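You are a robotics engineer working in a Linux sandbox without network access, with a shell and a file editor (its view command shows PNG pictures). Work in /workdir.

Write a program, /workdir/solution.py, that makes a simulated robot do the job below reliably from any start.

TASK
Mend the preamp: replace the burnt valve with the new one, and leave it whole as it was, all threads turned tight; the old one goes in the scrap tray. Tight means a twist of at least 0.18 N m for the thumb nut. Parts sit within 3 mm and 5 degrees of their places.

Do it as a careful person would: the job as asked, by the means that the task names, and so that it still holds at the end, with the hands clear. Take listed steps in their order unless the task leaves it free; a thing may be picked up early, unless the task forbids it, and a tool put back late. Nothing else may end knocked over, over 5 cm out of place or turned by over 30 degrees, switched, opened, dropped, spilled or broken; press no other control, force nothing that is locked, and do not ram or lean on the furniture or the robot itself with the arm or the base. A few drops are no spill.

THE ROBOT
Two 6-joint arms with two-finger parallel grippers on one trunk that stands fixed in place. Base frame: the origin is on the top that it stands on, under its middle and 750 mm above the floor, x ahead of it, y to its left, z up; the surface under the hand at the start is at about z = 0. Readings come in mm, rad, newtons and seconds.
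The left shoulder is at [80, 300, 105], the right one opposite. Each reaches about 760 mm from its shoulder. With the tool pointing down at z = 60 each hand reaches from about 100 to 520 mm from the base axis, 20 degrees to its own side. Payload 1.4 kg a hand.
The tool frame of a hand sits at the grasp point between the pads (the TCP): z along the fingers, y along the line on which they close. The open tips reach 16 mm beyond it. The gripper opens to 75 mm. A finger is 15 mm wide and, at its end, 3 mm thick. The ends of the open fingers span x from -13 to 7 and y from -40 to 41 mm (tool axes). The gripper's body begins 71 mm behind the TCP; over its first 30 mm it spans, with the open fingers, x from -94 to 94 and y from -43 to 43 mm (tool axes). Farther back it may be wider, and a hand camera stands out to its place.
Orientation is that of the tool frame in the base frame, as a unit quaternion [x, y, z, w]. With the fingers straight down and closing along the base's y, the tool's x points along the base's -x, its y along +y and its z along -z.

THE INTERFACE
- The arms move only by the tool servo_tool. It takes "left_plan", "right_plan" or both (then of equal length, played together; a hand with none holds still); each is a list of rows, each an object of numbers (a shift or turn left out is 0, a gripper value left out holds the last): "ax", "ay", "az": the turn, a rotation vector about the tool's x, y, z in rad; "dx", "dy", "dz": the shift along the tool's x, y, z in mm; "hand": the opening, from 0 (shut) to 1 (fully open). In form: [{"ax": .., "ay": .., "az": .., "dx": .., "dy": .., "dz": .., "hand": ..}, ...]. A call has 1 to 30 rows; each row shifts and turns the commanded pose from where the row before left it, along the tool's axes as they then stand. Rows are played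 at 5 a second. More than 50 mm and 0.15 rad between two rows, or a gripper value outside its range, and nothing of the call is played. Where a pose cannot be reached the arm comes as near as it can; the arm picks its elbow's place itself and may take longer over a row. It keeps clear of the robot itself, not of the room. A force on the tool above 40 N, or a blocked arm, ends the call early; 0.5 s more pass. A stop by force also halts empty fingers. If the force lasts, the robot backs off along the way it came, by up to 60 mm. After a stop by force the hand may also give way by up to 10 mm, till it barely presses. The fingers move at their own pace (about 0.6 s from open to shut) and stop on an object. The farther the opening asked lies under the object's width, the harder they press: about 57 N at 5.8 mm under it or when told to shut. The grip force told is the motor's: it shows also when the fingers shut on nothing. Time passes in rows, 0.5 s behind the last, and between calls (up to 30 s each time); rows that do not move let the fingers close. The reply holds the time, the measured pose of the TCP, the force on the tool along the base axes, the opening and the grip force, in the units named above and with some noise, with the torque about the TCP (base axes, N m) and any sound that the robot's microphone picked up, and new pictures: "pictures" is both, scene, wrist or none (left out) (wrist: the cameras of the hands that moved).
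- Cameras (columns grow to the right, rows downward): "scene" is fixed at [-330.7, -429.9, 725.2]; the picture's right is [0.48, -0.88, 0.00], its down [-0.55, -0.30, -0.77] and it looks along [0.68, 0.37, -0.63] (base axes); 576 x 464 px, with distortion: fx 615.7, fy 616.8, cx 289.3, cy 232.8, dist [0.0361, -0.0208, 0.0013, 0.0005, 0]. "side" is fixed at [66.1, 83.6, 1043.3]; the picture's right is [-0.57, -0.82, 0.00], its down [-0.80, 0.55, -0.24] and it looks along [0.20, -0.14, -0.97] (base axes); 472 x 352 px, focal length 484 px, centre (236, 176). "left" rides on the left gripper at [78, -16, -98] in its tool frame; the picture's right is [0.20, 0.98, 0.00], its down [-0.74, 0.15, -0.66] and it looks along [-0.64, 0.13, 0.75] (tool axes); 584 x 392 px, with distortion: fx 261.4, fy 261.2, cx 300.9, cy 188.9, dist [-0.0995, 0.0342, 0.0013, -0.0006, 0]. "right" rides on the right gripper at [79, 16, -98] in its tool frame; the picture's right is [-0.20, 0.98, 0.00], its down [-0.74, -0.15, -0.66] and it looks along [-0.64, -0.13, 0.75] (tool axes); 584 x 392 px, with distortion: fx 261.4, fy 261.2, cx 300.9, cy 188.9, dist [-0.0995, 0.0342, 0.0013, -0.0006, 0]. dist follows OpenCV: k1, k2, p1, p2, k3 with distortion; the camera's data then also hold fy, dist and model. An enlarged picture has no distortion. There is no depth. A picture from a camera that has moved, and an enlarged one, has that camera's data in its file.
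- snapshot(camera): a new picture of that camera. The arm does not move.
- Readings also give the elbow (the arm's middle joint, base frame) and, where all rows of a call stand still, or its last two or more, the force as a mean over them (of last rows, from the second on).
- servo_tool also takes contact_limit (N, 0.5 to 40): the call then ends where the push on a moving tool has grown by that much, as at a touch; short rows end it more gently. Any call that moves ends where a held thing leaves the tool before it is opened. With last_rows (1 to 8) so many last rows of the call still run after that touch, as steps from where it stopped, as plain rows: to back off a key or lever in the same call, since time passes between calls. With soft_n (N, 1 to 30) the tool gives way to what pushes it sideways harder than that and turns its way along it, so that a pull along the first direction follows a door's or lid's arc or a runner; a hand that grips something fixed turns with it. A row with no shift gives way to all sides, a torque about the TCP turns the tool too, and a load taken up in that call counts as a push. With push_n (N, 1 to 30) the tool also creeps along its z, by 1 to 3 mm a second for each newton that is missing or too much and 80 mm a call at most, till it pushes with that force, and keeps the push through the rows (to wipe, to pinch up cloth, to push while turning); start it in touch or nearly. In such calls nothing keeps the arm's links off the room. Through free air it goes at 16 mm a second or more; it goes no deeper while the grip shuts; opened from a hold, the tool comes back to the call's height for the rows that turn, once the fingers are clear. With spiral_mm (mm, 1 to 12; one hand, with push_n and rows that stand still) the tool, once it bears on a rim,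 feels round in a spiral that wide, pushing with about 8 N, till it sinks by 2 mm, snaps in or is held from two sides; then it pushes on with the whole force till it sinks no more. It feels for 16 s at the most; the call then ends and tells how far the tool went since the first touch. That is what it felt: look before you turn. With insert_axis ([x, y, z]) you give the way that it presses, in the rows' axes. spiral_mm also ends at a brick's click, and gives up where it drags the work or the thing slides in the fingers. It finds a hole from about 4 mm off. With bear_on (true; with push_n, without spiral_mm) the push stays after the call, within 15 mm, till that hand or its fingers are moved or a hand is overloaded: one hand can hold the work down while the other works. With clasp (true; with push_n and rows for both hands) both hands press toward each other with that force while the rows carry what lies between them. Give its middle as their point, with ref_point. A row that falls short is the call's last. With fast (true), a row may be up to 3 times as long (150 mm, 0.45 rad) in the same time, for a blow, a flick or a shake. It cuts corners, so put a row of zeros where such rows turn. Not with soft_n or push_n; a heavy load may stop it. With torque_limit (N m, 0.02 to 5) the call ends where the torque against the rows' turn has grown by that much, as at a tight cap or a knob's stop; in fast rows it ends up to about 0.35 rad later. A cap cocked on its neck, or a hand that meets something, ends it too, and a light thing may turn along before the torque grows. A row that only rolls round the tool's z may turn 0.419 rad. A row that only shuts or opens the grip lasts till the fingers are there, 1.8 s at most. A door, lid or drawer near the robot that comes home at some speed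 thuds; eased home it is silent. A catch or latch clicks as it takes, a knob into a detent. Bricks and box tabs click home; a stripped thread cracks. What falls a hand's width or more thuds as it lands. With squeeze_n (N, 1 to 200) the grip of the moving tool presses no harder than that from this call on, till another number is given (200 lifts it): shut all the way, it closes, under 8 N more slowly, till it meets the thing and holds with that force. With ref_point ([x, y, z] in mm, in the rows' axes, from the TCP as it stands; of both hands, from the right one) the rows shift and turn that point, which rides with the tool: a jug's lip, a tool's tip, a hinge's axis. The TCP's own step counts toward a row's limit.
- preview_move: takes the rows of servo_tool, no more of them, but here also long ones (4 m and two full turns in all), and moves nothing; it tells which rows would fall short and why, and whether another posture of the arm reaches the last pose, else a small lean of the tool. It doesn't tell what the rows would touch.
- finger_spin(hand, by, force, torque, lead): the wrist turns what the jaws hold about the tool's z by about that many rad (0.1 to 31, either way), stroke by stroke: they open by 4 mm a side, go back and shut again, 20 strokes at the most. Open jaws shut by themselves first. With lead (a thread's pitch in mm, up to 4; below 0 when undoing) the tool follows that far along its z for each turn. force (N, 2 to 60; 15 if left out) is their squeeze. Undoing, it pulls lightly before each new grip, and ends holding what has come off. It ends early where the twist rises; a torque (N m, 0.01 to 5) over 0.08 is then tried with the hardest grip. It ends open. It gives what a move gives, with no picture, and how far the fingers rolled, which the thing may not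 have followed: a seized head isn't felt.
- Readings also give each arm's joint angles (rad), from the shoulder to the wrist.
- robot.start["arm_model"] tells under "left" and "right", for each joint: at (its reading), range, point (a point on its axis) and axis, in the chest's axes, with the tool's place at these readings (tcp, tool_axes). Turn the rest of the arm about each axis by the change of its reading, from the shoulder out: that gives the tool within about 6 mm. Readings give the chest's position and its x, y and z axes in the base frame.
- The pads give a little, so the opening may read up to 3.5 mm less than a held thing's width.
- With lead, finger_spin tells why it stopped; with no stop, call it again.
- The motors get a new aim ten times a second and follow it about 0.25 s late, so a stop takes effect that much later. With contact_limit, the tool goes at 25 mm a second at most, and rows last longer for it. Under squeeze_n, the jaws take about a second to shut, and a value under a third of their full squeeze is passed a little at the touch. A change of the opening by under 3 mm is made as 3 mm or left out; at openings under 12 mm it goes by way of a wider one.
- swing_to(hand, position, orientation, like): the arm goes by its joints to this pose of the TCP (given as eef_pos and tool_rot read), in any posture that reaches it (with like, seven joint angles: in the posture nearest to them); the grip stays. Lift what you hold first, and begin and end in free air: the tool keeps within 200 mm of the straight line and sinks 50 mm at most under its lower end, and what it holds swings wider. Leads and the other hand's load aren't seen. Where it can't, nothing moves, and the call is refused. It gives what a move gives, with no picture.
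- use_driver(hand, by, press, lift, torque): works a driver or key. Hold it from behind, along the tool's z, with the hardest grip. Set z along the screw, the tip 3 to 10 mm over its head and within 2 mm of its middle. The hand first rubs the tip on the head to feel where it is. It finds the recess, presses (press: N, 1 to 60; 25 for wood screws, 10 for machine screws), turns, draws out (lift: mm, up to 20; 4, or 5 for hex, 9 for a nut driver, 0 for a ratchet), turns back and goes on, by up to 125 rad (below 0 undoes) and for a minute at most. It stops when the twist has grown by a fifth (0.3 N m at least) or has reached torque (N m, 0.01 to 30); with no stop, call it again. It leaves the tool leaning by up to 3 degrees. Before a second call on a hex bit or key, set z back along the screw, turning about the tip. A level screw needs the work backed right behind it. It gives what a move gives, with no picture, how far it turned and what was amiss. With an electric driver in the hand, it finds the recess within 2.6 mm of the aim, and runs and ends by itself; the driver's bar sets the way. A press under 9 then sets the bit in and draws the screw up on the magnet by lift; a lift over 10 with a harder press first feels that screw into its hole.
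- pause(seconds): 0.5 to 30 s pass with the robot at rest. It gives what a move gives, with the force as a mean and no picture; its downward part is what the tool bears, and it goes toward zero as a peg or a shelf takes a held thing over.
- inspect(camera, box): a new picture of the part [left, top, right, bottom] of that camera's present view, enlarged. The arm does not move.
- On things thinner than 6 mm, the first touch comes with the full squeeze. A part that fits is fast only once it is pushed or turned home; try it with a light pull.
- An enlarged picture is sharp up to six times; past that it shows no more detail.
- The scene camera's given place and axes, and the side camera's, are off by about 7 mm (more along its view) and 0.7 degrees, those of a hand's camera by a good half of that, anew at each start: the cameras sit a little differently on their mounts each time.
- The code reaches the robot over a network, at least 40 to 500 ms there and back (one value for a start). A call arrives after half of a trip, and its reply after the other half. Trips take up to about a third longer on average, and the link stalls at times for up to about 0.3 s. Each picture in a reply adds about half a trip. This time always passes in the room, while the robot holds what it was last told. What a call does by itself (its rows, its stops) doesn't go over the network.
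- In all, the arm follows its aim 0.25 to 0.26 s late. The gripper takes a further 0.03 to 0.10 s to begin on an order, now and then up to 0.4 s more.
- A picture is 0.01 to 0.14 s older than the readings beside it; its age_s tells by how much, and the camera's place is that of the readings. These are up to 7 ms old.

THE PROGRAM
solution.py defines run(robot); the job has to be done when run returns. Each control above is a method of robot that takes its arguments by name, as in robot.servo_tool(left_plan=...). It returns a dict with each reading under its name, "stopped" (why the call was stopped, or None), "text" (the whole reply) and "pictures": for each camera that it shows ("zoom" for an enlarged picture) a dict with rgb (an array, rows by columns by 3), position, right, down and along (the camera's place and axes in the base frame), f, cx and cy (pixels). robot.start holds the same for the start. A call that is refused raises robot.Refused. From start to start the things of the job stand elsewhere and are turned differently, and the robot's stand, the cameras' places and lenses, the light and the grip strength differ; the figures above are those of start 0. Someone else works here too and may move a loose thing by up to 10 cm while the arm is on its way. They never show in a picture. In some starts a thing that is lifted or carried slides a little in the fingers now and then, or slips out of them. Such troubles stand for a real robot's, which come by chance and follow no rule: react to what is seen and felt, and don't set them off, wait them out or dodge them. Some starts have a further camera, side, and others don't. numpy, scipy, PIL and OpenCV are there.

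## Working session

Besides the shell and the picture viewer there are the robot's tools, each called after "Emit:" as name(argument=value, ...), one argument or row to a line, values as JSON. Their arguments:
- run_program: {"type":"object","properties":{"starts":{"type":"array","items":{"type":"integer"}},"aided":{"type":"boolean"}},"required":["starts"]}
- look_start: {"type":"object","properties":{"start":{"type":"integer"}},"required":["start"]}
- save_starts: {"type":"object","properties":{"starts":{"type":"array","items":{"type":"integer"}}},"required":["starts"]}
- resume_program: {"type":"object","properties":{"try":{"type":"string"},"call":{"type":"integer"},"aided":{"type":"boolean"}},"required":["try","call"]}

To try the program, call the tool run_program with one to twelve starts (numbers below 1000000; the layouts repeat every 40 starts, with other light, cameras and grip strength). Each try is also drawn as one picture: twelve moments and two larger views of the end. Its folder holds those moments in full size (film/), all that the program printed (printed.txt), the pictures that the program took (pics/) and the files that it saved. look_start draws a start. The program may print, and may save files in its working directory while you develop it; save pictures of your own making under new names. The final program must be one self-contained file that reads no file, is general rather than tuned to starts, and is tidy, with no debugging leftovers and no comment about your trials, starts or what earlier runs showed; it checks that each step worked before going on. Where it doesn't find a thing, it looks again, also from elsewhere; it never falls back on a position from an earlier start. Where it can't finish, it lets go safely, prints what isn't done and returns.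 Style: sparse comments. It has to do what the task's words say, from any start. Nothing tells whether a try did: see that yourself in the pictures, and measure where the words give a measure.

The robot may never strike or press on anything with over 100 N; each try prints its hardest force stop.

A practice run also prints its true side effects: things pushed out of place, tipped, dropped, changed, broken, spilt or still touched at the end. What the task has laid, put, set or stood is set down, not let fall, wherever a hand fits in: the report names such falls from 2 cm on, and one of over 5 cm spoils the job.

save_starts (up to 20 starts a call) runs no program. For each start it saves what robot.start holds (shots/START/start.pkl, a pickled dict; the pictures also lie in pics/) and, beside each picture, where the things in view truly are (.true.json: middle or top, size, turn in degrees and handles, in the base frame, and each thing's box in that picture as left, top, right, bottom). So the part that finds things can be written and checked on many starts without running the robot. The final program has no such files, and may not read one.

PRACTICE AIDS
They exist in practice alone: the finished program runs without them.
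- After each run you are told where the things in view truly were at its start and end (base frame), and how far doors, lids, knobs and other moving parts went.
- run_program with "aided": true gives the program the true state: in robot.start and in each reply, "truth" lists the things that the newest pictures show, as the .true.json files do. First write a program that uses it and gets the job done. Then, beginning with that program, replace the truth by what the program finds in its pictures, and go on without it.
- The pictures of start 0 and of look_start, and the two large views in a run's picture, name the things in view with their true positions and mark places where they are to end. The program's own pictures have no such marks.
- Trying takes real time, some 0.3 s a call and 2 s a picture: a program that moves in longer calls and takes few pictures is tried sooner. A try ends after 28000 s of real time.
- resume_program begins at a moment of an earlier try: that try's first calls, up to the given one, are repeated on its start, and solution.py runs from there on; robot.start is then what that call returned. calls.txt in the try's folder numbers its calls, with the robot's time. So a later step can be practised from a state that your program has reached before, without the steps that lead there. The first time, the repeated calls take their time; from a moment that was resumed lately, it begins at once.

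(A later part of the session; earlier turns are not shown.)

```bash
cd /workdir && wc -l src/*.py && cat fin.sh mk.sh && cat src/j1.py
```

```text
   228 src/a0.py
   301 src/a1.py
   278 src/a1_016.py
   280 src/a1_025.py
   281 src/a1_027.py
   282 src/a1_029.py
   291 src/a1_030.py
    71 src/dbg.py
    80 src/devlib.py
    14 src/drop.py
    39 src/e1.py
    33 src/e10.py
    29 src/e11.py
    28 src/e12.py
    20 src/e13.py
    24 src/e14.py
     7 src/e15.py
    19 src/e16.py
    47 src/e2.py
    33 src/e3.py
    31 src/e4.py
    28 src/e5.py
    35 src/e6.py
     1 src/e7.py
    33 src/e8.py
    23 src/e9.py
   271 src/j0.py
  1125 src/j1.py
   647 src/j1_014.py
   732 src/j1_016.py
   930 src/j1_019.py
  1019 src/j1_025.py
  1053 src/j1_027.py
  1053 src/j1_029.py
  1064 src/j1_030.py
  1077 src/j1_032.py
   757 src/j1_mid.py
  1806 src/sol_026.py
  1723 src/sol_030.py
   381 src/v0.py
   412 src/v1.py
   383 src/v1_016.py
   400 src/v1_019.py
   402 src/v1_029.py
   412 src/v1_030.py
 18183 total
cat src/v1.py src/a1.py src/j1.py | grep -v '#D$' > solution.py; python3 -m py_compile solution.py; wc solution.py; date
cat src/v1.py src/a1.py src/dbg.py src/j1.py src/$1.py > solution.py; python3 -m py_compile solution.py; date


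# ---------------------------------------------------------------- the things

def bulk(x, y, r, z0, z1):
    """A cylinder that is in the way but shows no dependable edges."""
    return Cylinder(x, y, r, z0, z1, ANY, False, False, False)


STUDS = np.array([[21.0, 0, 114], [-101.0, 0, 114]])
SOCKETS = np.array([[-14.0, 0, 51.5], [-66.0, 0, 51.5]])
CAGE_AT = np.array([-40.0, 0, 36])
STUD_TIP = 14.0
THREAD = 6.2
PITCH = 1.0
SPIGOT = 13.5
NUT_GRIP = 19.0
TIGHT = 0.32
PREAMP = [Box((-130, -75, 3), (130, 75, 36), LIGHT, 2.7, brim=True),
          Box((62.4, -4.7, 30), (120, 59.9, 87.8), DARK, 6, foot=False),
          Cylinder(91, -42.2, 12, 36, 76.5, ANY, foot=False, sides=False)]
PREAMP += [bulk(x, y, 3, 36, z + STUD_TIP) for x, y, z in STUDS] + [bulk(x, y, 17, 36, 51) for x, y, _ in SOCKETS]
STUD = [Cylinder(0, 0, 3, 2, 12.2, LIGHT, top=False, foot=False), Dome(12.2, 3, LIGHT)]
CAGE = [Box((-74.9, -27.8, 0), (74.9, 27.8, 78), DARK, creases=True)]
NUT = [Cylinder(0, 0, 13.0, 5.1, 15.1, BRASS), bulk(0, 0, 7, 0, 5)]
NUT_CLOSE = [Cylinder(0, 0, 12.9, 5.1, 15.1, ANY), Cylinder(0, 0, 7.5, 0, 5.1, ANY, top=False),
             Cylinder(0, 0, 3.05, 0, 15.1, DARK, sides=False)]
VALVE = [Cylinder(0, 0, 15.7, 0.7, 18.5, DARK, top=False), bulk(0, 0, 13.9, 18.5, 44.5),
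         Cylinder(0, 0, 13.96, 44.6, 53, ANY, top=False, sides=False), bulk(0, 0, 9, -SPIGOT, 58)]
VALVE_CLOSE = [Cylinder(0, 0, 15.7, 0.7, 21.3, DARK), Cylinder(0, 0, 13.9, 21.3, 44.6, ANY, top=False, foot=False),
               Cylinder(0, 0, 13.96, 44.6, 45, ANY, top=False, sides=False), Dome(44, 14, ANY)]
HOLDER = [Box((-35, -35, 0), (35, 35, 20), WOOD, 1.7)]
TRAY = [Box((-60, -75, 0), (60, 75, 30), RED, 2.5)]
ROBOT = [bulk(0, 0, 50, 0, 600), bulk(60, 300, 68, 0, 200), bulk(60, -300, 68, 0, 200)]
TABLE = [Box((-900, -900, -40), (900, 900, 0), ANY)]
LEVELS = (0, 36, 114)
STEEPEST = rad(41)
COMPASS = np.array([(np.cos(a), np.sin(a), 0) for a in np.arange(16) * np.pi / 8])


def up(T, by):
    return pose(Z * by) @ T


def upright(T):
    return pose(T[:3, 3], Z * yaw_of(T))


class Thing:
    """A thing that is loose (on is None), sits on another one or is held by an arm."""

    def __init__(self, name, solids, on=None, at=None, turns=()):
        self.name, self.solids, self.on, self.at, self.turns = name, solids, on, at, turns
        self.points = np.vstack([solid.points() for solid in solids])
        self.lost, self.let_go_at = False, None

    T = property(lambda self: self.at if self.on is None else self.on.T @ self.at)
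    placed = property(lambda self: self.at is not None and (not isinstance(self.on, Thing) or self.on.placed))
    heights = property(lambda self: apply(self.T, self.points)[:, 2])

    def put(self, on, T):
        if isinstance(self.on, Arm):
            self.let_go_at = T
        self.on, self.at = on, T if on is None else inv(on.T) @ T

    def grounded(self, T):
        return up(T, -apply(T, self.points)[:, 2].min())


class Part(Thing):
    """A thing that the hands carry. It is parked near its berth, as nearly as may be at its resting tilt."""
    width, opening, squeeze, berth, resting, waist = 55, OPEN, 40, (170, 40), 0, 0 * Z

    def setting(self):
        """The pose of the hand that sets the held part down on the origin."""
        askew = np.arctan2(-self.at[0, 2], -self.at[2, 2])
        lean = np.clip(askew - np.copysign(rad(self.resting), askew), -STEEPEST, STEEPEST)
        T = hand_pose((0, 0, 0), 0, lean) @ self.at
        T[:3, 3] = 0
        return self.grounded((upright(T) if lean == askew else T) @ pose(-self.waist)) @ inv(self.at)

    def over(self, hand, gap):
        return up(hand, self.heights.max() + TIP + gap - hand[2, 3])


class Round(Part):
    """A small round part that can come to lie at any of its tilts. The fingers hold it by its waist."""

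    stands = property(lambda self: self.T[2, 2] > 0.9)

    def rests(self, step):
        """The ways it lies on a level top, with its waist over the origin."""
        return [self.grounded(pose(turn=Z * rad(yaw)) @ pose(turn=Y * rad(tilt)) @ pose(-self.waist))
                for tilt in self.tilts for yaw in range(0, 360, step if tilt % 180 else 360)]

    def pivot(self, T):
        """The level frame at its waist, in its own frame, when it lies like T."""
        return inv(T) @ pose(apply(T, self.waist))

    def holds(self, arm, leans):
        """The grasps for it as it lies, with the hand leaning by these angles."""
        waist, axis = apply(self.T, self.waist), self.T[:3, 2]
        if abs(axis[2]) > 0.9:
            yaws = arm.bearing(waist) + rad(sorted(range(-135, 136, 15), key=lambda a: abs(a + 45)))
        else:
            yaws = np.arctan2(axis[1], axis[0]) + np.array([0, np.pi])
        hands = [hand_pose(waist, yaw, rad(lean)) @ pose(-7 * Z) for yaw in yaws for lean in leans]
        return [inv(self.T) @ up(T, max(0, self.heights.min() - apply(T, arm.points(0))[:, 2].min())) for T in hands]

    def touches(self):
        """The poses of a hand whose shut fingertips rest on it."""
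        top = np.r_[apply(self.T, self.waist)[:2], self.heights.max()]
        return [inv(self.T) @ pose(top, rad(lean) * axis) @ hand_pose(TIP * Z, rad(yaw))
                for lean in (6, 20, 35) for axis in COMPASS[::2] for yaw in range(0, 360, 30)]

    def coloured(self, pic, T):
        """Whether enough of its brass or brown band is red rather than blue."""
        r, z = self.band
        P = np.vstack([Cylinder(0, 0, r, z - k, z + k, ANY).points() for k in (1, 2.5)])
        red, _, blue = pic.sample(pic.project(apply(T, P))).T + 5
        return np.percentile((red - blue) / (red + blue), 70) > self.warmth


class Nut(Round):
    width, opening, squeeze, berth, resting, waist = 25.4, 44, 200, (130, -110), 0, 10 * Z
    tilts, details, zoom, spacing, least, plenty = (0, 37, 90, 180), NUT_CLOSE, 3, 30, 0.62, 50
    band, warmth = (12.7, 10), 0.35


class Valve(Round):
    width, opening, squeeze, berth, resting, waist = 27.6, 46, 35, (260, 60), 94, 33 * Z
    tilts, details, zoom, spacing, least, plenty = (0, 94), VALVE_CLOSE, 2, 15, 0.52, 85
    band, warmth = (15.5, 10), 0.06


def stripe(pic, T):
    """The turn that brings a valve's -y to its white stripe, or None where no stripe shows."""
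    eye = inv(T)[:3, 3]
    a = np.arctan2(eye[1], eye[0]) + rad(np.arange(-82, 83))
    wall = np.array([np.column_stack([16.1 * np.cos(a), 16.1 * np.sin(a), 0 * a + z]) for z in (5, 8, 11, 14)])
    white = np.sqrt(pic.sample(pic.project(apply(T, wall))).min(-1)).min(0)
    band = np.convolve(white, np.ones(11) / 11, 'same')
    flank = np.convolve(white, np.ones(3) / 3, 'same')
    k = np.arange(12, len(a) - 12)
    score = band[k] - np.maximum(flank[k - 11], flank[k + 11])
    best = k[score.argmax()]
    near = slice(best - 10, best + 11)
    weight = np.clip(white[near] - band[best] + 0.6 * score.max(), 1e-6, 0.4 * abs(score.max()) + 1e-6)
    log('stripe', '%.1f' % score.max(), 'off axis', best - 82, '%.1f' % np.degrees(wrap(weight @ a[near] / weight.sum() + np.pi / 2)))  #D
    return pose(turn=Z * (weight @ a[near] / weight.sum() + np.pi / 2)) if score.max() > 2 else None


# ---------------------------------------------------------------- the job

class Job:
    def __init__(self, robot):
        readings = dict(robot.start)
        self.right, self.left = Arm(robot, 'right', readings), Arm(robot, 'left', readings)
        self.preamp = Thing('preamp', PREAMP, turns=range(-45, 46, 5))
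        self.holder = Thing('valve holder', HOLDER, turns=range(-39, 45, 13))
        self.tray = Thing('scrap tray', TRAY, turns=range(-91, 90, 7))
        self.cage = Part('cage', CAGE, self.preamp, pose(CAGE_AT), range(-84, 85, 7))
        self.nuts = [Nut('thumb nut', NUT, self.preamp, pose(p)) for p in STUDS]
        self.valves = [Valve('valve', VALVE, self.preamp, pose(p)) for p in SOCKETS]
        self.new = Valve('new valve', VALVE, self.holder, pose(Z * 20))
        self.things = [self.preamp, self.holder, self.tray, self.cage, self.new] + self.nuts + self.valves
        self.burnt, self.snapped, self.busy = None, False, self.left
        self.troubles, self.failed, self.dice = 0, [], np.random.default_rng(0)

    def ranked(self, costs, spread):
        """Choices from the cheapest on; after a trouble they are shuffled a little, so as not to repeat it."""
        return np.argsort(costs + spread * self.troubles * self.dice.random(len(costs)))

    # ------------------------------------------------------------ seeing

    def others(self, *skip, frame=np.eye(4)):
        return [Placed(solid, inv(frame) @ t.T) for t in self.things if t.placed and t not in skip
                for solid in t.solids]

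    def twins(self, thing):
        return [t for t in self.things if t is not thing and t.solids is thing.solids]

    def outline(self, thing, without=(), screened=True):
        """The outline of a thing with what sits on it, less what other things hide."""
        riders = [t for t in self.load(thing) if t not in without]
        solids = thing.solids + [Placed(solid, t.at) for t in riders for solid in t.solids]
        screens = self.others(thing, self.tray, *riders, *self.load(self.busy), frame=thing.T)
        return shape(solids, screens if screened else ())

    def accept(self, arm, thing, found, least=0.72):
        if found.share < least or found.count < 25 or (arm.camera @ found.T)[2, 2] < np.cos(rad(8)):
            return False
        if not isinstance(thing, Part) and found.count > 60:
            arm.calibrate(thing.name, found.T)
        thing.put(None, arm.level(found.T))
        return True

    def accept_round(self, arm, thing, found, T):
        """Take over the place and bearing of a fit that began at T."""
        seen, pivot = arm.camera @ found.T, thing.pivot(T)
        apart = min(norm(apply(seen - twin.T, thing.waist)) for twin in self.twins(thing))
        if found.share < thing.least or found.count < 25 or apart < 20:
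            return False
        thing.put(None, upright(seen @ pivot) @ inv(pivot))
        return True

    def scan(self, arm, pic, outline, near, turns, tiles):
        """The best fit of an outline among the upright poses round that one, on its level."""
        poses = [pose(near[:3, 3], Z * (yaw_of(near) + rad(a))) for a in turns]
        differ = lambda T, U: norm((T - U)[:3, 3]) > 15 or abs(wrap(yaw_of(T) - yaw_of(U))) > 0.2
        deg = (2, 2, 4) if arm.sightings else 4
        fits = [fit(pic, outline, inv(arm.camera) @ T, 12, deg, reaches=(14, 10, 8, 6, 4, 3, 2, 2))
                for T in distinct(search(pic, arm.camera, outline, poses, tiles), 6, differ)]
        log('scan', ['%.2f/%d' % (f.share, f.count) for f in fits])  #D
        best = max(fits, key=lambda f: f.count * f.share)
        return best if best.share > 0.85 else match(pic, outline, best.T, 12, deg)

    def see(self, arm, thing, reach=12, without=()):
        """Measure a thing near where it is believed to stand; returns the picture unless that shows it gone."""
        pic = arm.masked(arm.picture(), self.load(arm))
        T0, outline = inv(arm.camera) @ thing.T, self.outline(thing, without)
        if len(in_picture(pic, outline(inv(T0)[:3, 3]), T0)[0]) < 27:
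            log('see', thing.name, 'hidden', pic.index)  #D
            return pic
        if isinstance(thing, Round):
            swing = 0.1 if abs(thing.T[2, 2]) > 0.9 else 10
            found = match(pic, outline, T0, (15, 15, 3), (1, 1, swing), reach, thing.pivot(thing.T))
            good = thing.coloured(pic, found.T) and self.accept_round(arm, thing, found, thing.T)
        else:
            found = match(pic, outline, T0, 10, 4, reach, pose(inv(T0)[:3, 3]))
            good = self.accept(arm, thing, found)
            if not good:
                log('poor', '%.2f' % found.share, found.count)  #D
                found = self.scan(arm, pic, outline, thing.T, [a for a in thing.turns if abs(a) < 8], 1)
                good = found.count > 45 and self.accept(arm, thing, found, max(0.6, 0.72 - 0.06 * self.troubles))
        note(pic, thing.name, found.T, outline)  #D
        log('see', thing.name, arm.side, pic.index, '%.2f' % found.share, found.count, thing.T[:3, 3], '%.2f' % np.degrees(yaw_of(thing.T)), 'tool in it', (inv(thing.T) @ arm.tool)[:3, 3], 'off', np.degrees(arm.offset))  #D
        return pic if good else None

    def look(self, arm, thing, reach=12, without=()):
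        pic = self.see(arm, thing, reach, without)
        if not pic:
            thing.lost = True
            raise Trouble(f'the {thing.name} is not where it was')
        return pic

    def seek(self, arm, thing, near):
        """Search the present view for a large thing on the table, round this pose."""
        pic = arm.masked(arm.picture(), self.load(arm))
        outline = self.outline(thing, screened=False)
        found = self.scan(arm, pic, outline, near, thing.turns, 3)
        good = self.accept(arm, thing, found)
        note(pic, thing.name, found.T, outline)  #D
        log('seek', thing.name, arm.side, pic.index, '%.2f' % found.share, found.count, good and thing.T[:3, 3], good and np.degrees(yaw_of(thing.T)), 'off', np.degrees(arm.offset))  #D
        return good

    def borne(self, thing):
        """A test whether a pose leaves a round part resting on something. The holder's wood can pass for a nut."""
        solids, wood = self.others(thing, self.tray, *self.load(self.busy)) + TABLE, [Placed(HOLDER[0], self.holder.T)]

        def test(T):
            P = apply(T, thing.points)
            return abs(clearance(P, solids)) < 8 and (isinstance(thing, Valve) or clearance(P, wood) > 5)

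        return test

    def identify(self, arm, thing, p):
        """Look closely along the line of sight to p for a round part, in every way that it can lie."""
        pic = arm.masked(self.close_up(arm, p, thing.zoom), self.twins(thing))
< truncated lines 319-860 >
...        self.in_hand(arm, cage)
            self.see(arm, self.preamp)
            arm.move(self.preamp.T @ above @ inv(cage.at), step=8, point=cage.at[:3, 3])
            self.in_hand(arm, cage)

    def remove_cage(self):
        if self.cage.on is self.preamp:
            self.lift_cage()
        if self.cage.on is self.right:
            self.park(self.right, self.cage)

    def lower_cage(self):
        arm, cage = self.right, self.cage
        self.find(arm, self.preamp)
        self.travel(arm, self.over_preamp(106))
        self.in_hand(arm, cage)
        arm.settle(self.over_preamp(102), 2, point=cage.at[:3, 3])
        for z in (80, 58):
            arm.move(self.over_preamp(z), step=4, free=False, point=cage.at[:3, 3])
            if (inv(self.over_preamp(z)) @ arm.tool)[2, 3] < -6:
                raise Trouble('the cage does not go down over the valves')
        self.see(arm, self.preamp)
        self.in_hand(arm, cage)
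        self.insert(arm, cage, self.preamp, pose(CAGE_AT + Z * 15.5), rad(1.5))

    def seat_cage(self, vigour):
        """The studs have shoulders: work the cage to and fro until its holes are down over them."""
        arm, cage = self.right, self.cage
        arm.move(self.over_preamp(0), step=2.5, free=False)
        self.see(arm, self.preamp)
        for r in vigour * np.array([2.0, 4.0]):
            ring = [pose(CAGE_AT + (r * np.cos(a), r * np.sin(a), -2), Z * rad(0.6) * r * np.sin(3 * a))
                    for a in np.arange(18) * 0.35]
            arm.move(*[self.preamp.T @ T @ inv(cage.at) for T in ring], self.over_preamp(-2), free=False)
            log('cage at', (inv(self.preamp.T) @ cage.T)[:3, 3])  #D
        self.release(arm, cage, self.preamp, OPEN)
        self.measure(arm, self.look(arm, self.preamp, without=[cage]), cage, 3, 3)
        ends = apply(cage.at, (STUDS - CAGE_AT) * X)[:, 2] - CAGE_AT[2]
        log('cage ends', ends)  #D
        return ends.max() < 1.5

    def refit_cage(self):
        arm, cage = self.right, self.cage
        for vigour in (1, 1.5, 0.7, 2):
            if cage.on is self.preamp and norm(cage.at[:3, 3] - CAGE_AT) < 8:
                self.take_cage()
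            else:
                if cage.on is not arm:
                    self.lift_cage()
                self.lower_cage()
            if self.seat_cage(vigour):
                cage.at = pose(np.r_[cage.at[:2, 3], CAGE_AT[2]], Z * yaw_of(cage.at))
                return
        raise Trouble('the cage does not sit down on the chassis')

    # ------------------------------------------------------------ the valves

    def find_burnt(self):
        """A burnt valve's cap has turned white all over; a good one's is a dark mirror."""
        arm = self.right
        disc = np.array([(x, y, 53) for x in range(-6, 7, 2) for y in range(-6, 7, 2)])
        for p, yaw, lean in (((-40, -40, 150), 90, 0), ((-30, -75, 120), 100, 25)):
            self.travel(arm, self.preamp.T @ hand_pose(p, rad(yaw), rad(lean)), OPEN)
            self.look(arm, self.preamp, 24)
            pic = self.close_up(arm, apply(self.preamp.T, SOCKETS.mean(0) + Z * 40))
            caps = [np.percentile(pic.sample(pic.project(apply(inv(arm.camera) @ valve.T, disc))).mean(-1), 25)
                    for valve in self.valves]
            log('caps', caps)  #D
            if max(caps) > 1.6 * min(caps):
                self.burnt = int(np.argmax(caps))
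                return
        raise Trouble('neither valve looks burnt')

    def pull(self, old):
        arm = self.right
        grasps = [hand_pose((0, 0, 44), rad(yaw), rad(lean)) for lean in (15, 25) for yaw in (180, 165, 150, 135, 90)]
        self.take(arm, old, self.choose(arm, old, grasps, [up(old.T, 60)]))
        hand = arm.tool
        for pull in range(6, 43, 6):
            arm.move(up(hand, pull), step=2, free=False)
            if arm.tool[2, 3] - hand[2, 3] > SPIGOT:
                break
        arm.move(up(hand, 50), step=5)
        self.in_hand(arm, old)

    def lay_in_tray(self, old):
        """Stand the valve's foot on the tray's floor, aslant, and let it swing down between the pads."""
        arm, tray = self.right, self.tray

        def floor():
            bearing = arm.bearing(tray.T[:3, 3])
            return pose(tray.T[:3, 3] + 4 * Z, Z * (bearing + wrap(yaw_of(tray.T) - bearing, np.pi / 2)))

        self.travel(arm, floor() @ hand_pose((0, 0, 110), 0, rad(-10)))
        self.look(arm, tray, 30)
        self.in_hand(arm, old)
        if abs(old.at[2, 2]) < 0.5:
            return self.set_down(arm, old, floor())
        foot = apply(old.at, -SPIGOT * Z)
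        slant, length = rad(35), norm(foot)
        lean = np.arctan2(foot[0], foot[2]) - slant
        way = [floor() @ hand_pose((length * np.sin(a) - 36, 0, length * np.cos(a) + 2 + 13 * s), 0, lean * (1 - s))
               for s, a in zip(np.linspace(0, 1, 8), np.linspace(slant, np.pi / 2, 8))]
        arm.move(up(way[0], 50), up(way[0], 15), step=10)
        arm.grip(0, 10)
        arm.move(up(way[0], -2), step=2.5, free=False)
        arm.move(*way, step=4, free=False)
        hand = arm.tool
        old.put(None, floor() @ old.grounded(pose(turn=Y * rad(94)) @ pose((0, 0, -SPIGOT - 9))))
        arm.grip(50)
        arm.move(up(hand, 80), step=10)

    def in_tray(self, old):
        return old.on is None and TRAY[0].gap(apply(inv(self.tray.T) @ old.T, old.waist)) < 0

    def scrap_old(self):
        if self.burnt is None:
            self.find_burnt()
        arm, old = self.right, self.valves[self.burnt]
        if old.on is self.preamp:
            self.pull(old)
        elif old.on is None and not self.in_tray(old):
            self.fetch(arm, old, lambda: self.choose(arm, old, old.holds(arm, [0])))
        if old.on is arm:
            self.lay_in_tray(old)
            if not (self.see(arm, old, 30) or self.hunt(arm, old)):
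                print('The burnt valve was laid in the tray, but it is not to be seen there.')
        if not self.in_tray(old):
            raise Trouble('the burnt valve is not in the tray')

    def stand_in_holder(self, arm):
        """Put the held new valve back in its holder; returns False if the hand holds it too far askew for that."""
        new, holder = self.new, self.holder
        obstacles, points = self.others(new) + ROBOT + TABLE, arm.points(new.opening)
        hand = lambda at, z: holder.T @ up(at, z) @ inv(new.at)

        def cost(at):
            outward = hand(at, 0)[:2, 2] @ unit((holder.T[:3, 3] - arm.pivots[0])[:2])
            room = clearance(apply(hand(at, 0), points), obstacles)
            return arm.shortfall(hand(at, 0)) + arm.shortfall(hand(at, 45)) + max(0, 12 - room) - outward

        at = min((pose(Z * 20, Z * rad(a)) for a in range(0, 360, 15)), key=cost)
        log('holder', cost(at), np.degrees(np.arccos(-new.at[2, 2])))  #D
        if cost(at) > 3:
            return False
        self.travel(arm, pose((hand(at, 0) @ arm.mount)[:3, 1] * (60, 60, 0)) @ hand(at, 45))
        self.look(arm, holder, 30)
        self.travel(arm, hand(at, 30))
        self.insert(arm, new, holder, up(at, SPIGOT), rad(4))
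        arm.move(hand(at, -2), step=2, free=False)
        self.release(arm, new, holder, new.opening)
        new.at = at
        return True

    def socket_grasp(self):
        """A grasp on the new valve with which the hand can offer it to the socket, the right way round."""
        seat = self.preamp.T @ pose(SOCKETS[self.burnt])
        grasps = [hand_pose((0, 0, 45), rad(yaw), rad(lean))
                  for lean in (30, 35, 25, 40) for yaw in (35, 45, 25, 15, 60)]
        return self.choose(self.left, self.new, grasps, [seat, up(seat, 50)])

    def keyed_grasp(self):
        """Look round the new valve, if it stands, for its stripe, and choose the grasp by that."""
        arm, new = self.left, self.new
        for yaw in (0, -50, 50, -100) if new.stands else ():
            view = pose(new.T[:3, 3], Z * rad(yaw)) @ hand_pose((-50, 0, 100), 0, rad(15))
            if arm.shortfall(view) > 5 or clearance(apply(view, arm.points(OPEN)), self.others() + ROBOT) < 10:
                continue
            self.travel(arm, view, OPEN)
            self.look(arm, new.on or new, 30)
            pic = self.close_up(arm, apply(new.T, 20 * Z))
            self.measure(arm, pic, new, (1.5, 1.5, 0.5), (1, 1, 0.1))
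            spin = stripe(pic, inv(arm.camera) @ new.T)
            if spin is not None:
                new.at = new.at @ spin
                return self.socket_grasp()
        return None

    def over_socket(self, z):
        return self.preamp.T @ pose(SOCKETS[self.burnt] + Z * z) @ inv(self.new.at)

    def offer(self):
        """Bring the held valve to its socket and get its spigot in."""
        arm, new = self.left, self.new
        self.in_hand(arm, new)
        self.find(arm, self.preamp)
        homeward = unit((arm.pivots[0] - self.over_socket(0)[:3, 3]) * (1, 1, 0))
        self.travel(arm, pose(70 * homeward) @ self.over_socket(100))
        self.see(arm, self.preamp, 24)
        self.travel(arm, self.over_socket(40))
        self.look(arm, self.preamp, 20)
        self.in_hand(arm, new)
        arm.move(self.over_socket(40), point=new.at[:3, 3])
        self.insert(arm, new, self.preamp, pose(SOCKETS[self.burnt] + Z * (SPIGOT - 1)), rad(4))

    def push_home(self):
        """Push the valve into its socket and let go of it; returns whether it was heard to snap in."""
        arm, snapped = self.left, False
        arm.move(self.over_socket(0), step=2, free=False)
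        for force in (25, 28, 31):
            if not snapped:
                self.see(arm, self.preamp)
                sound = arm.press(self.over_socket(0), force)['text']
                snapped = 'snap' in sound or 'click' in sound
        log('push', snapped)  #D
        self.release(arm, self.new, self.preamp, 40)
        return snapped

    def plug_in(self):
        arm, new, seat = self.left, self.new, SOCKETS[self.burnt]
        if not self.snapped:
            if new.on is self.preamp:
                self.take(arm, new, self.socket_grasp())
                arm.move(up(arm.tool, 6), step=2, free=False)
            else:
                if new.on is not arm:
                    self.fetch(arm, new, self.keyed_grasp)
                self.offer()
            self.snapped = self.push_home()
        self.look(arm, self.preamp, without=[new])
        seen = self.measure(arm, self.close_up(arm, apply(new.T, 20 * Z)), new, (0.5, 0.5, 5), (2, 2, 0.1)) > 0.6
        if seen and new.at[2, 3] > seat[2] + 6:
            new.put(None, new.T)
            new.lost, self.snapped = True, False
            raise Trouble('the new valve does not sit in its socket')
        new.at = pose(seat + 2 * Z * (not self.snapped))
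        if not (self.snapped or seen and self.troubles > 3):
            raise Trouble('the new valve does not snap in')

    # ------------------------------------------------------------ the whole

    def survey(self):
        right, left = self.right, self.left
        for arm in (right, left):
            found = arm.find_camera()
            arm.move(up(arm.tool, 160 - arm.tool[2, 3]), hand_pose(np.array([260, -300, 165]) * arm.mirror, 0))
            if not (found or arm.find_camera()):
                raise Trouble(f'the {arm.side} camera does not show the fingers')
        left.move(hand_pose((215, 205, 160), rad(-10)))
        right.move(hand_pose((200, -200, 168), rad(20)))
        for arm, thing, p in ((right, self.preamp, (270, -160, 0)), (right, self.tray, (290, -380, 0)),
                              (left, self.holder, (290, 190, 0))):
            thing.at = pose(p, Z * rad(-90))
            if not self.seek(arm, thing, thing.T):
                self.find(arm, thing)
        self.travel(left, pose(self.holder.T[:3, 3]) @ hand_pose((-30, 80, 150), rad(-45), rad(15)))
        self.see(left, self.holder, 30)

    def back_off(self, arm):
        """Go straight up, clear of everything; first away from the robot's body if that has stopped the arm."""
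        arm.move(pose(np.array([25, 0, 15]) * (arm.hemmed and not arm.holds)) @ arm.tool, free=False)
        if not arm.holds:
            arm.grip(max(44, min(OPEN, arm.width + 18)))
        lowest = apply(arm.tool, self.body(arm, arm.width))[:, 2].min()
        arm.move(up(arm.tool, np.clip(140 - lowest, 10, 140)), step=8, free=False)
        arm.aim = arm.q

    def recover(self):
        """Get clear and find whatever has slipped out of the fingers or is not where it was."""
        arm = self.busy
        for thing in () if arm.holds else self.load(arm):
            log('SLIP', thing.name, thing.T[:3, 3])  #D
            thing.put(None, thing.grounded(thing.T))
            thing.lost = True
        self.back_off(arm)
        tru(arm, camera=arm.side)  #D
        for thing in self.things:
            if thing.lost:
                self.find(arm, thing)

    def attempt(self, step, *details):
        """Do a step; after a trouble, get clear, look again and go on from where things stand."""
        for self.troubles in range(7):
            try:
                if self.troubles:
                    self.recover()
                return step(*details)
            except (Trouble, np.linalg.LinAlgError) as trouble:
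                log('TROUBLE', repr(trouble))  #D
                why = str(trouble)
        raise Stuck(why)

    def let_go(self):
        """Set down what is held and take the hand away, as far as that can be done."""
        arm = self.busy
        with suppress(Trouble):
            self.back_off(arm)
        with suppress(Trouble):
            for thing in self.load(arm) if arm.holds else ():
                self.set_down(arm, thing, self.spot(arm, thing))
        with suppress(Trouble):
            self.withdraw(arm)


def run(robot):
    job = Job(robot)
    steps = [('finding the preamp, the new valve and the tray', job.survey),
             ('taking off the first nut', job.remove_nut, 0),
             ('taking off the second nut', job.remove_nut, 1),
             ('lifting off the cage', job.remove_cage),
             ('putting the burnt valve in the tray', job.scrap_old),
             ('plugging in the new valve', job.plug_in),
             ('putting the cage back', job.refit_cage),
             ('tightening the second nut', job.refit_nut, 1),
             ('tightening the first nut', job.refit_nut, 0),
             ('taking the hands away', job.withdraw, job.right)]
    for k, (_, *step) in enumerate(steps):
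        checkpoint(job, ('start', 'nut0', 'nut1', 'cage', 'open', 'laid', 'plugged', 'caged', 'tight1', 'tight0')[k])  #D
        try:
            job.attempt(*step)
        except Stuck as why:
            print(f'Stopped, because {why}. Not done: ' + '; '.join(what for what, *_ in steps[k:-1]) + '.')
            job.let_go()
            return
    print('The preamp is mended.')
```

```bash
cd /workdir && diff src/j1_032.py src/j1.py; diff src/a1_030.py src/a1.py
```

```text
37a38
> COMPASS = np.array([(np.cos(a), np.sin(a), 0) for a in np.arange(16) * np.pi / 8])
108a110,115
>     def touches(self):
>         """The poses of a hand whose shut fingertips rest on it."""
>         top = np.r_[apply(self.T, self.waist)[:2], self.heights.max()]
>         return [inv(self.T) @ pose(top, rad(lean) * axis) @ hand_pose(TIP * Z, rad(yaw))
>                 for lean in (6, 20, 35) for axis in COMPASS[::2] for yaw in range(0, 360, 30)]
> 
251,253c258,265
<         """A test whether a pose leaves a round part resting on the table or on something."""
<         solids = self.others(thing, self.tray, *self.load(self.busy)) + TABLE
<         return lambda T: abs(clearance(apply(T, thing.points), solids)) < 8
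---
>         """A test whether a pose leaves a round part resting on something. The holder's wood can pass for a nut."""
>         solids, wood = self.others(thing, self.tray, *self.load(self.busy)) + TABLE, [Placed(HOLDER[0], self.holder.T)]
> 
>         def test(T):
>             P = apply(T, thing.points)
>             return abs(clearance(P, solids)) < 8 and (isinstance(thing, Valve) or clearance(P, wood) > 5)
> 
>         return test
427c439
<     def choose(self, arm, thing, grasps, places=()):
---
>     def choose(self, arm, thing, grasps, places=(), limit=10, shut=False):
429c441
<         obstacles, points = self.others(thing), arm.points(thing.opening)
---
>         obstacles, points = self.others(thing), arm.points(0 if shut else thing.opening)
434c446,448
<             return arm.shortfall(T @ grasp) + max(0, 9 - clearance(P, obstacles), 8 - clearance(P, ROBOT) / 2)
---
>             cramped = max(0, 9 - clearance(P, obstacles), 8 - clearance(P, ROBOT) / 2)
>             total = cramped + arm.shortfall(T @ grasp) if cramped < limit else cramped
>             return total + 100 * (total >= limit)
445c459
<         return grasps[best] if costs[best].max() < 10 else None
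---
>         return grasps[best] if costs[best].max() < limit else None
501,504c515
<         for depth in (7, 15):
<             arm.move(up(hand, -depth), step=2.5, free=False)
<             if arm.tool[2, 3] > hand[2, 3] - depth + 3.5:
<                 break
---
>         arm.lower(hand, (7, 15), 3.5)
513,515c524,558
<     def set_afresh(self, arm, thing):
<         """Take a round part as it lies and set it down in the open, nearer to upright if it isn't."""
<         helper = self.left if arm is self.right else self.right
---
>     def way_out(self, thing):
>         """The level shift that brings a loose part most into the open without taking it over an edge."""
>         obstacles, P = self.others(thing) + ROBOT, apply(thing.T, thing.points)
>         below = np.r_[P[:, :2].mean(0), P[:, 2].min() - 9]
>         ways = np.vstack([22 * COMPASS, 45 * COMPASS])
>         room = sum(clearance(P + 22 * Z + share * ways[:, None], obstacles) for share in (0.25, 0.5, 1))
>         borne = clearance(below + ways[:, None], obstacles + TABLE) < -5
>         return ways[self.ranked(-room - 100 * borne, 3)[0]]
> 
>     def drag(self, arm, thing, touch, way):
>         """Rest the shut fingertips on a part and slide it."""
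>         arm.grip(0)
>         self.travel(arm, up(thing.T @ touch, 25))
>         self.look(arm, thing, 24)
>         arm.move(up(thing.T @ touch, 20), up(thing.T @ touch, 8), step=6)
>         arm.settle(up(thing.T @ touch, 8), 1.5, 2)
>         hand = arm.lower(thing.T @ touch, (7, 12, 17), 5.5)
>         arm.move(pose(way) @ hand, step=3, free=False)
>         thing.put(None, pose(way) @ thing.T)
>         arm.move(up(arm.tool, 30), step=6, free=False)
> 
>     def means(self, thing, arms):
>         """An arm and its grasp on a round part; for want of room, its touch on it and the way to slide it."""
>         for limit in (5, 10):
>             for arm in arms:
>                 grasp = self.choose(arm, thing, thing.holds(arm, (0, 20, -20, 40, -40)), limit=limit)
>                 if grasp is not None:
>                     return arm, grasp, None
>             for arm in arms if thing.on is None else ():
>                 way = self.way_out(thing)
>                 touch = self.choose(arm, thing, thing.touches(), [pose(way) @ thing.T], limit, shut=True)
>                 if touch is not None:
>                     return arm, touch, way
>         (thing.on or thing).lost = True
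>         raise Trouble(f'the hands cannot get at the {thing.name}')
516a560,561
>     def set_afresh(self, arm, thing):
>         """Move a round part out into the open, and nearer to upright if it isn't."""
519,521c564,569
<                 taker, grasp = arm, self.choose(arm, thing, thing.holds(arm, (0, 20, -20, 40, -40)))
<                 if grasp is None:
<                     taker, grasp = helper, self.choose(helper, thing, thing.holds(helper, [0]))
---
>                 taker, grasp, way = self.means(thing, (arm, self.left if arm is self.right else self.right))
>                 if taker is not self.busy:
>                     self.find(taker, thing)
>                     taker, grasp, way = self.means(thing, [taker])
>                 if way is not None:
>                     return self.drag(taker, thing, grasp, way)
533c581
<         for _ in range(6):
---
>         for _ in range(9):
100,102c100,103
<         """How far the arm stays from T: degrees of lean, and as many again for each mm."""
<         off = inv(T) @ self.forward(self.solve(T, self.zero) + self.offset)
<         return np.degrees(norm(turn_of(off))) + norm(off[:3, 3])
---
>         """How far the arm stays from T, in degrees plus mm; a wrist too near the other shoulder adds to that."""
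>         tool, joints, _ = self.chain(self.solve(T, self.zero) + self.offset)
>         room = min(norm((joint - self.pivots[1] * (1, -1, 1))[:2]) for joint in joints[3:])
>         return np.degrees(norm(turn_of(inv(T) @ tool))) + norm((T - tool)[:3, 3]) + max(0, 135 - room)
174a176,184
> 
>     def lower(self, T, depths, short):
>         """Aim ever deeper under T until the hand is held up that much short; returns the last aim."""
>         for depth in depths:
>             aim = pose(-depth * Z) @ T
>             self.move(aim, step=2.5, free=False)
>             if self.tool[2, 3] > aim[2, 3] + short:
>                 break
>         return aim
```

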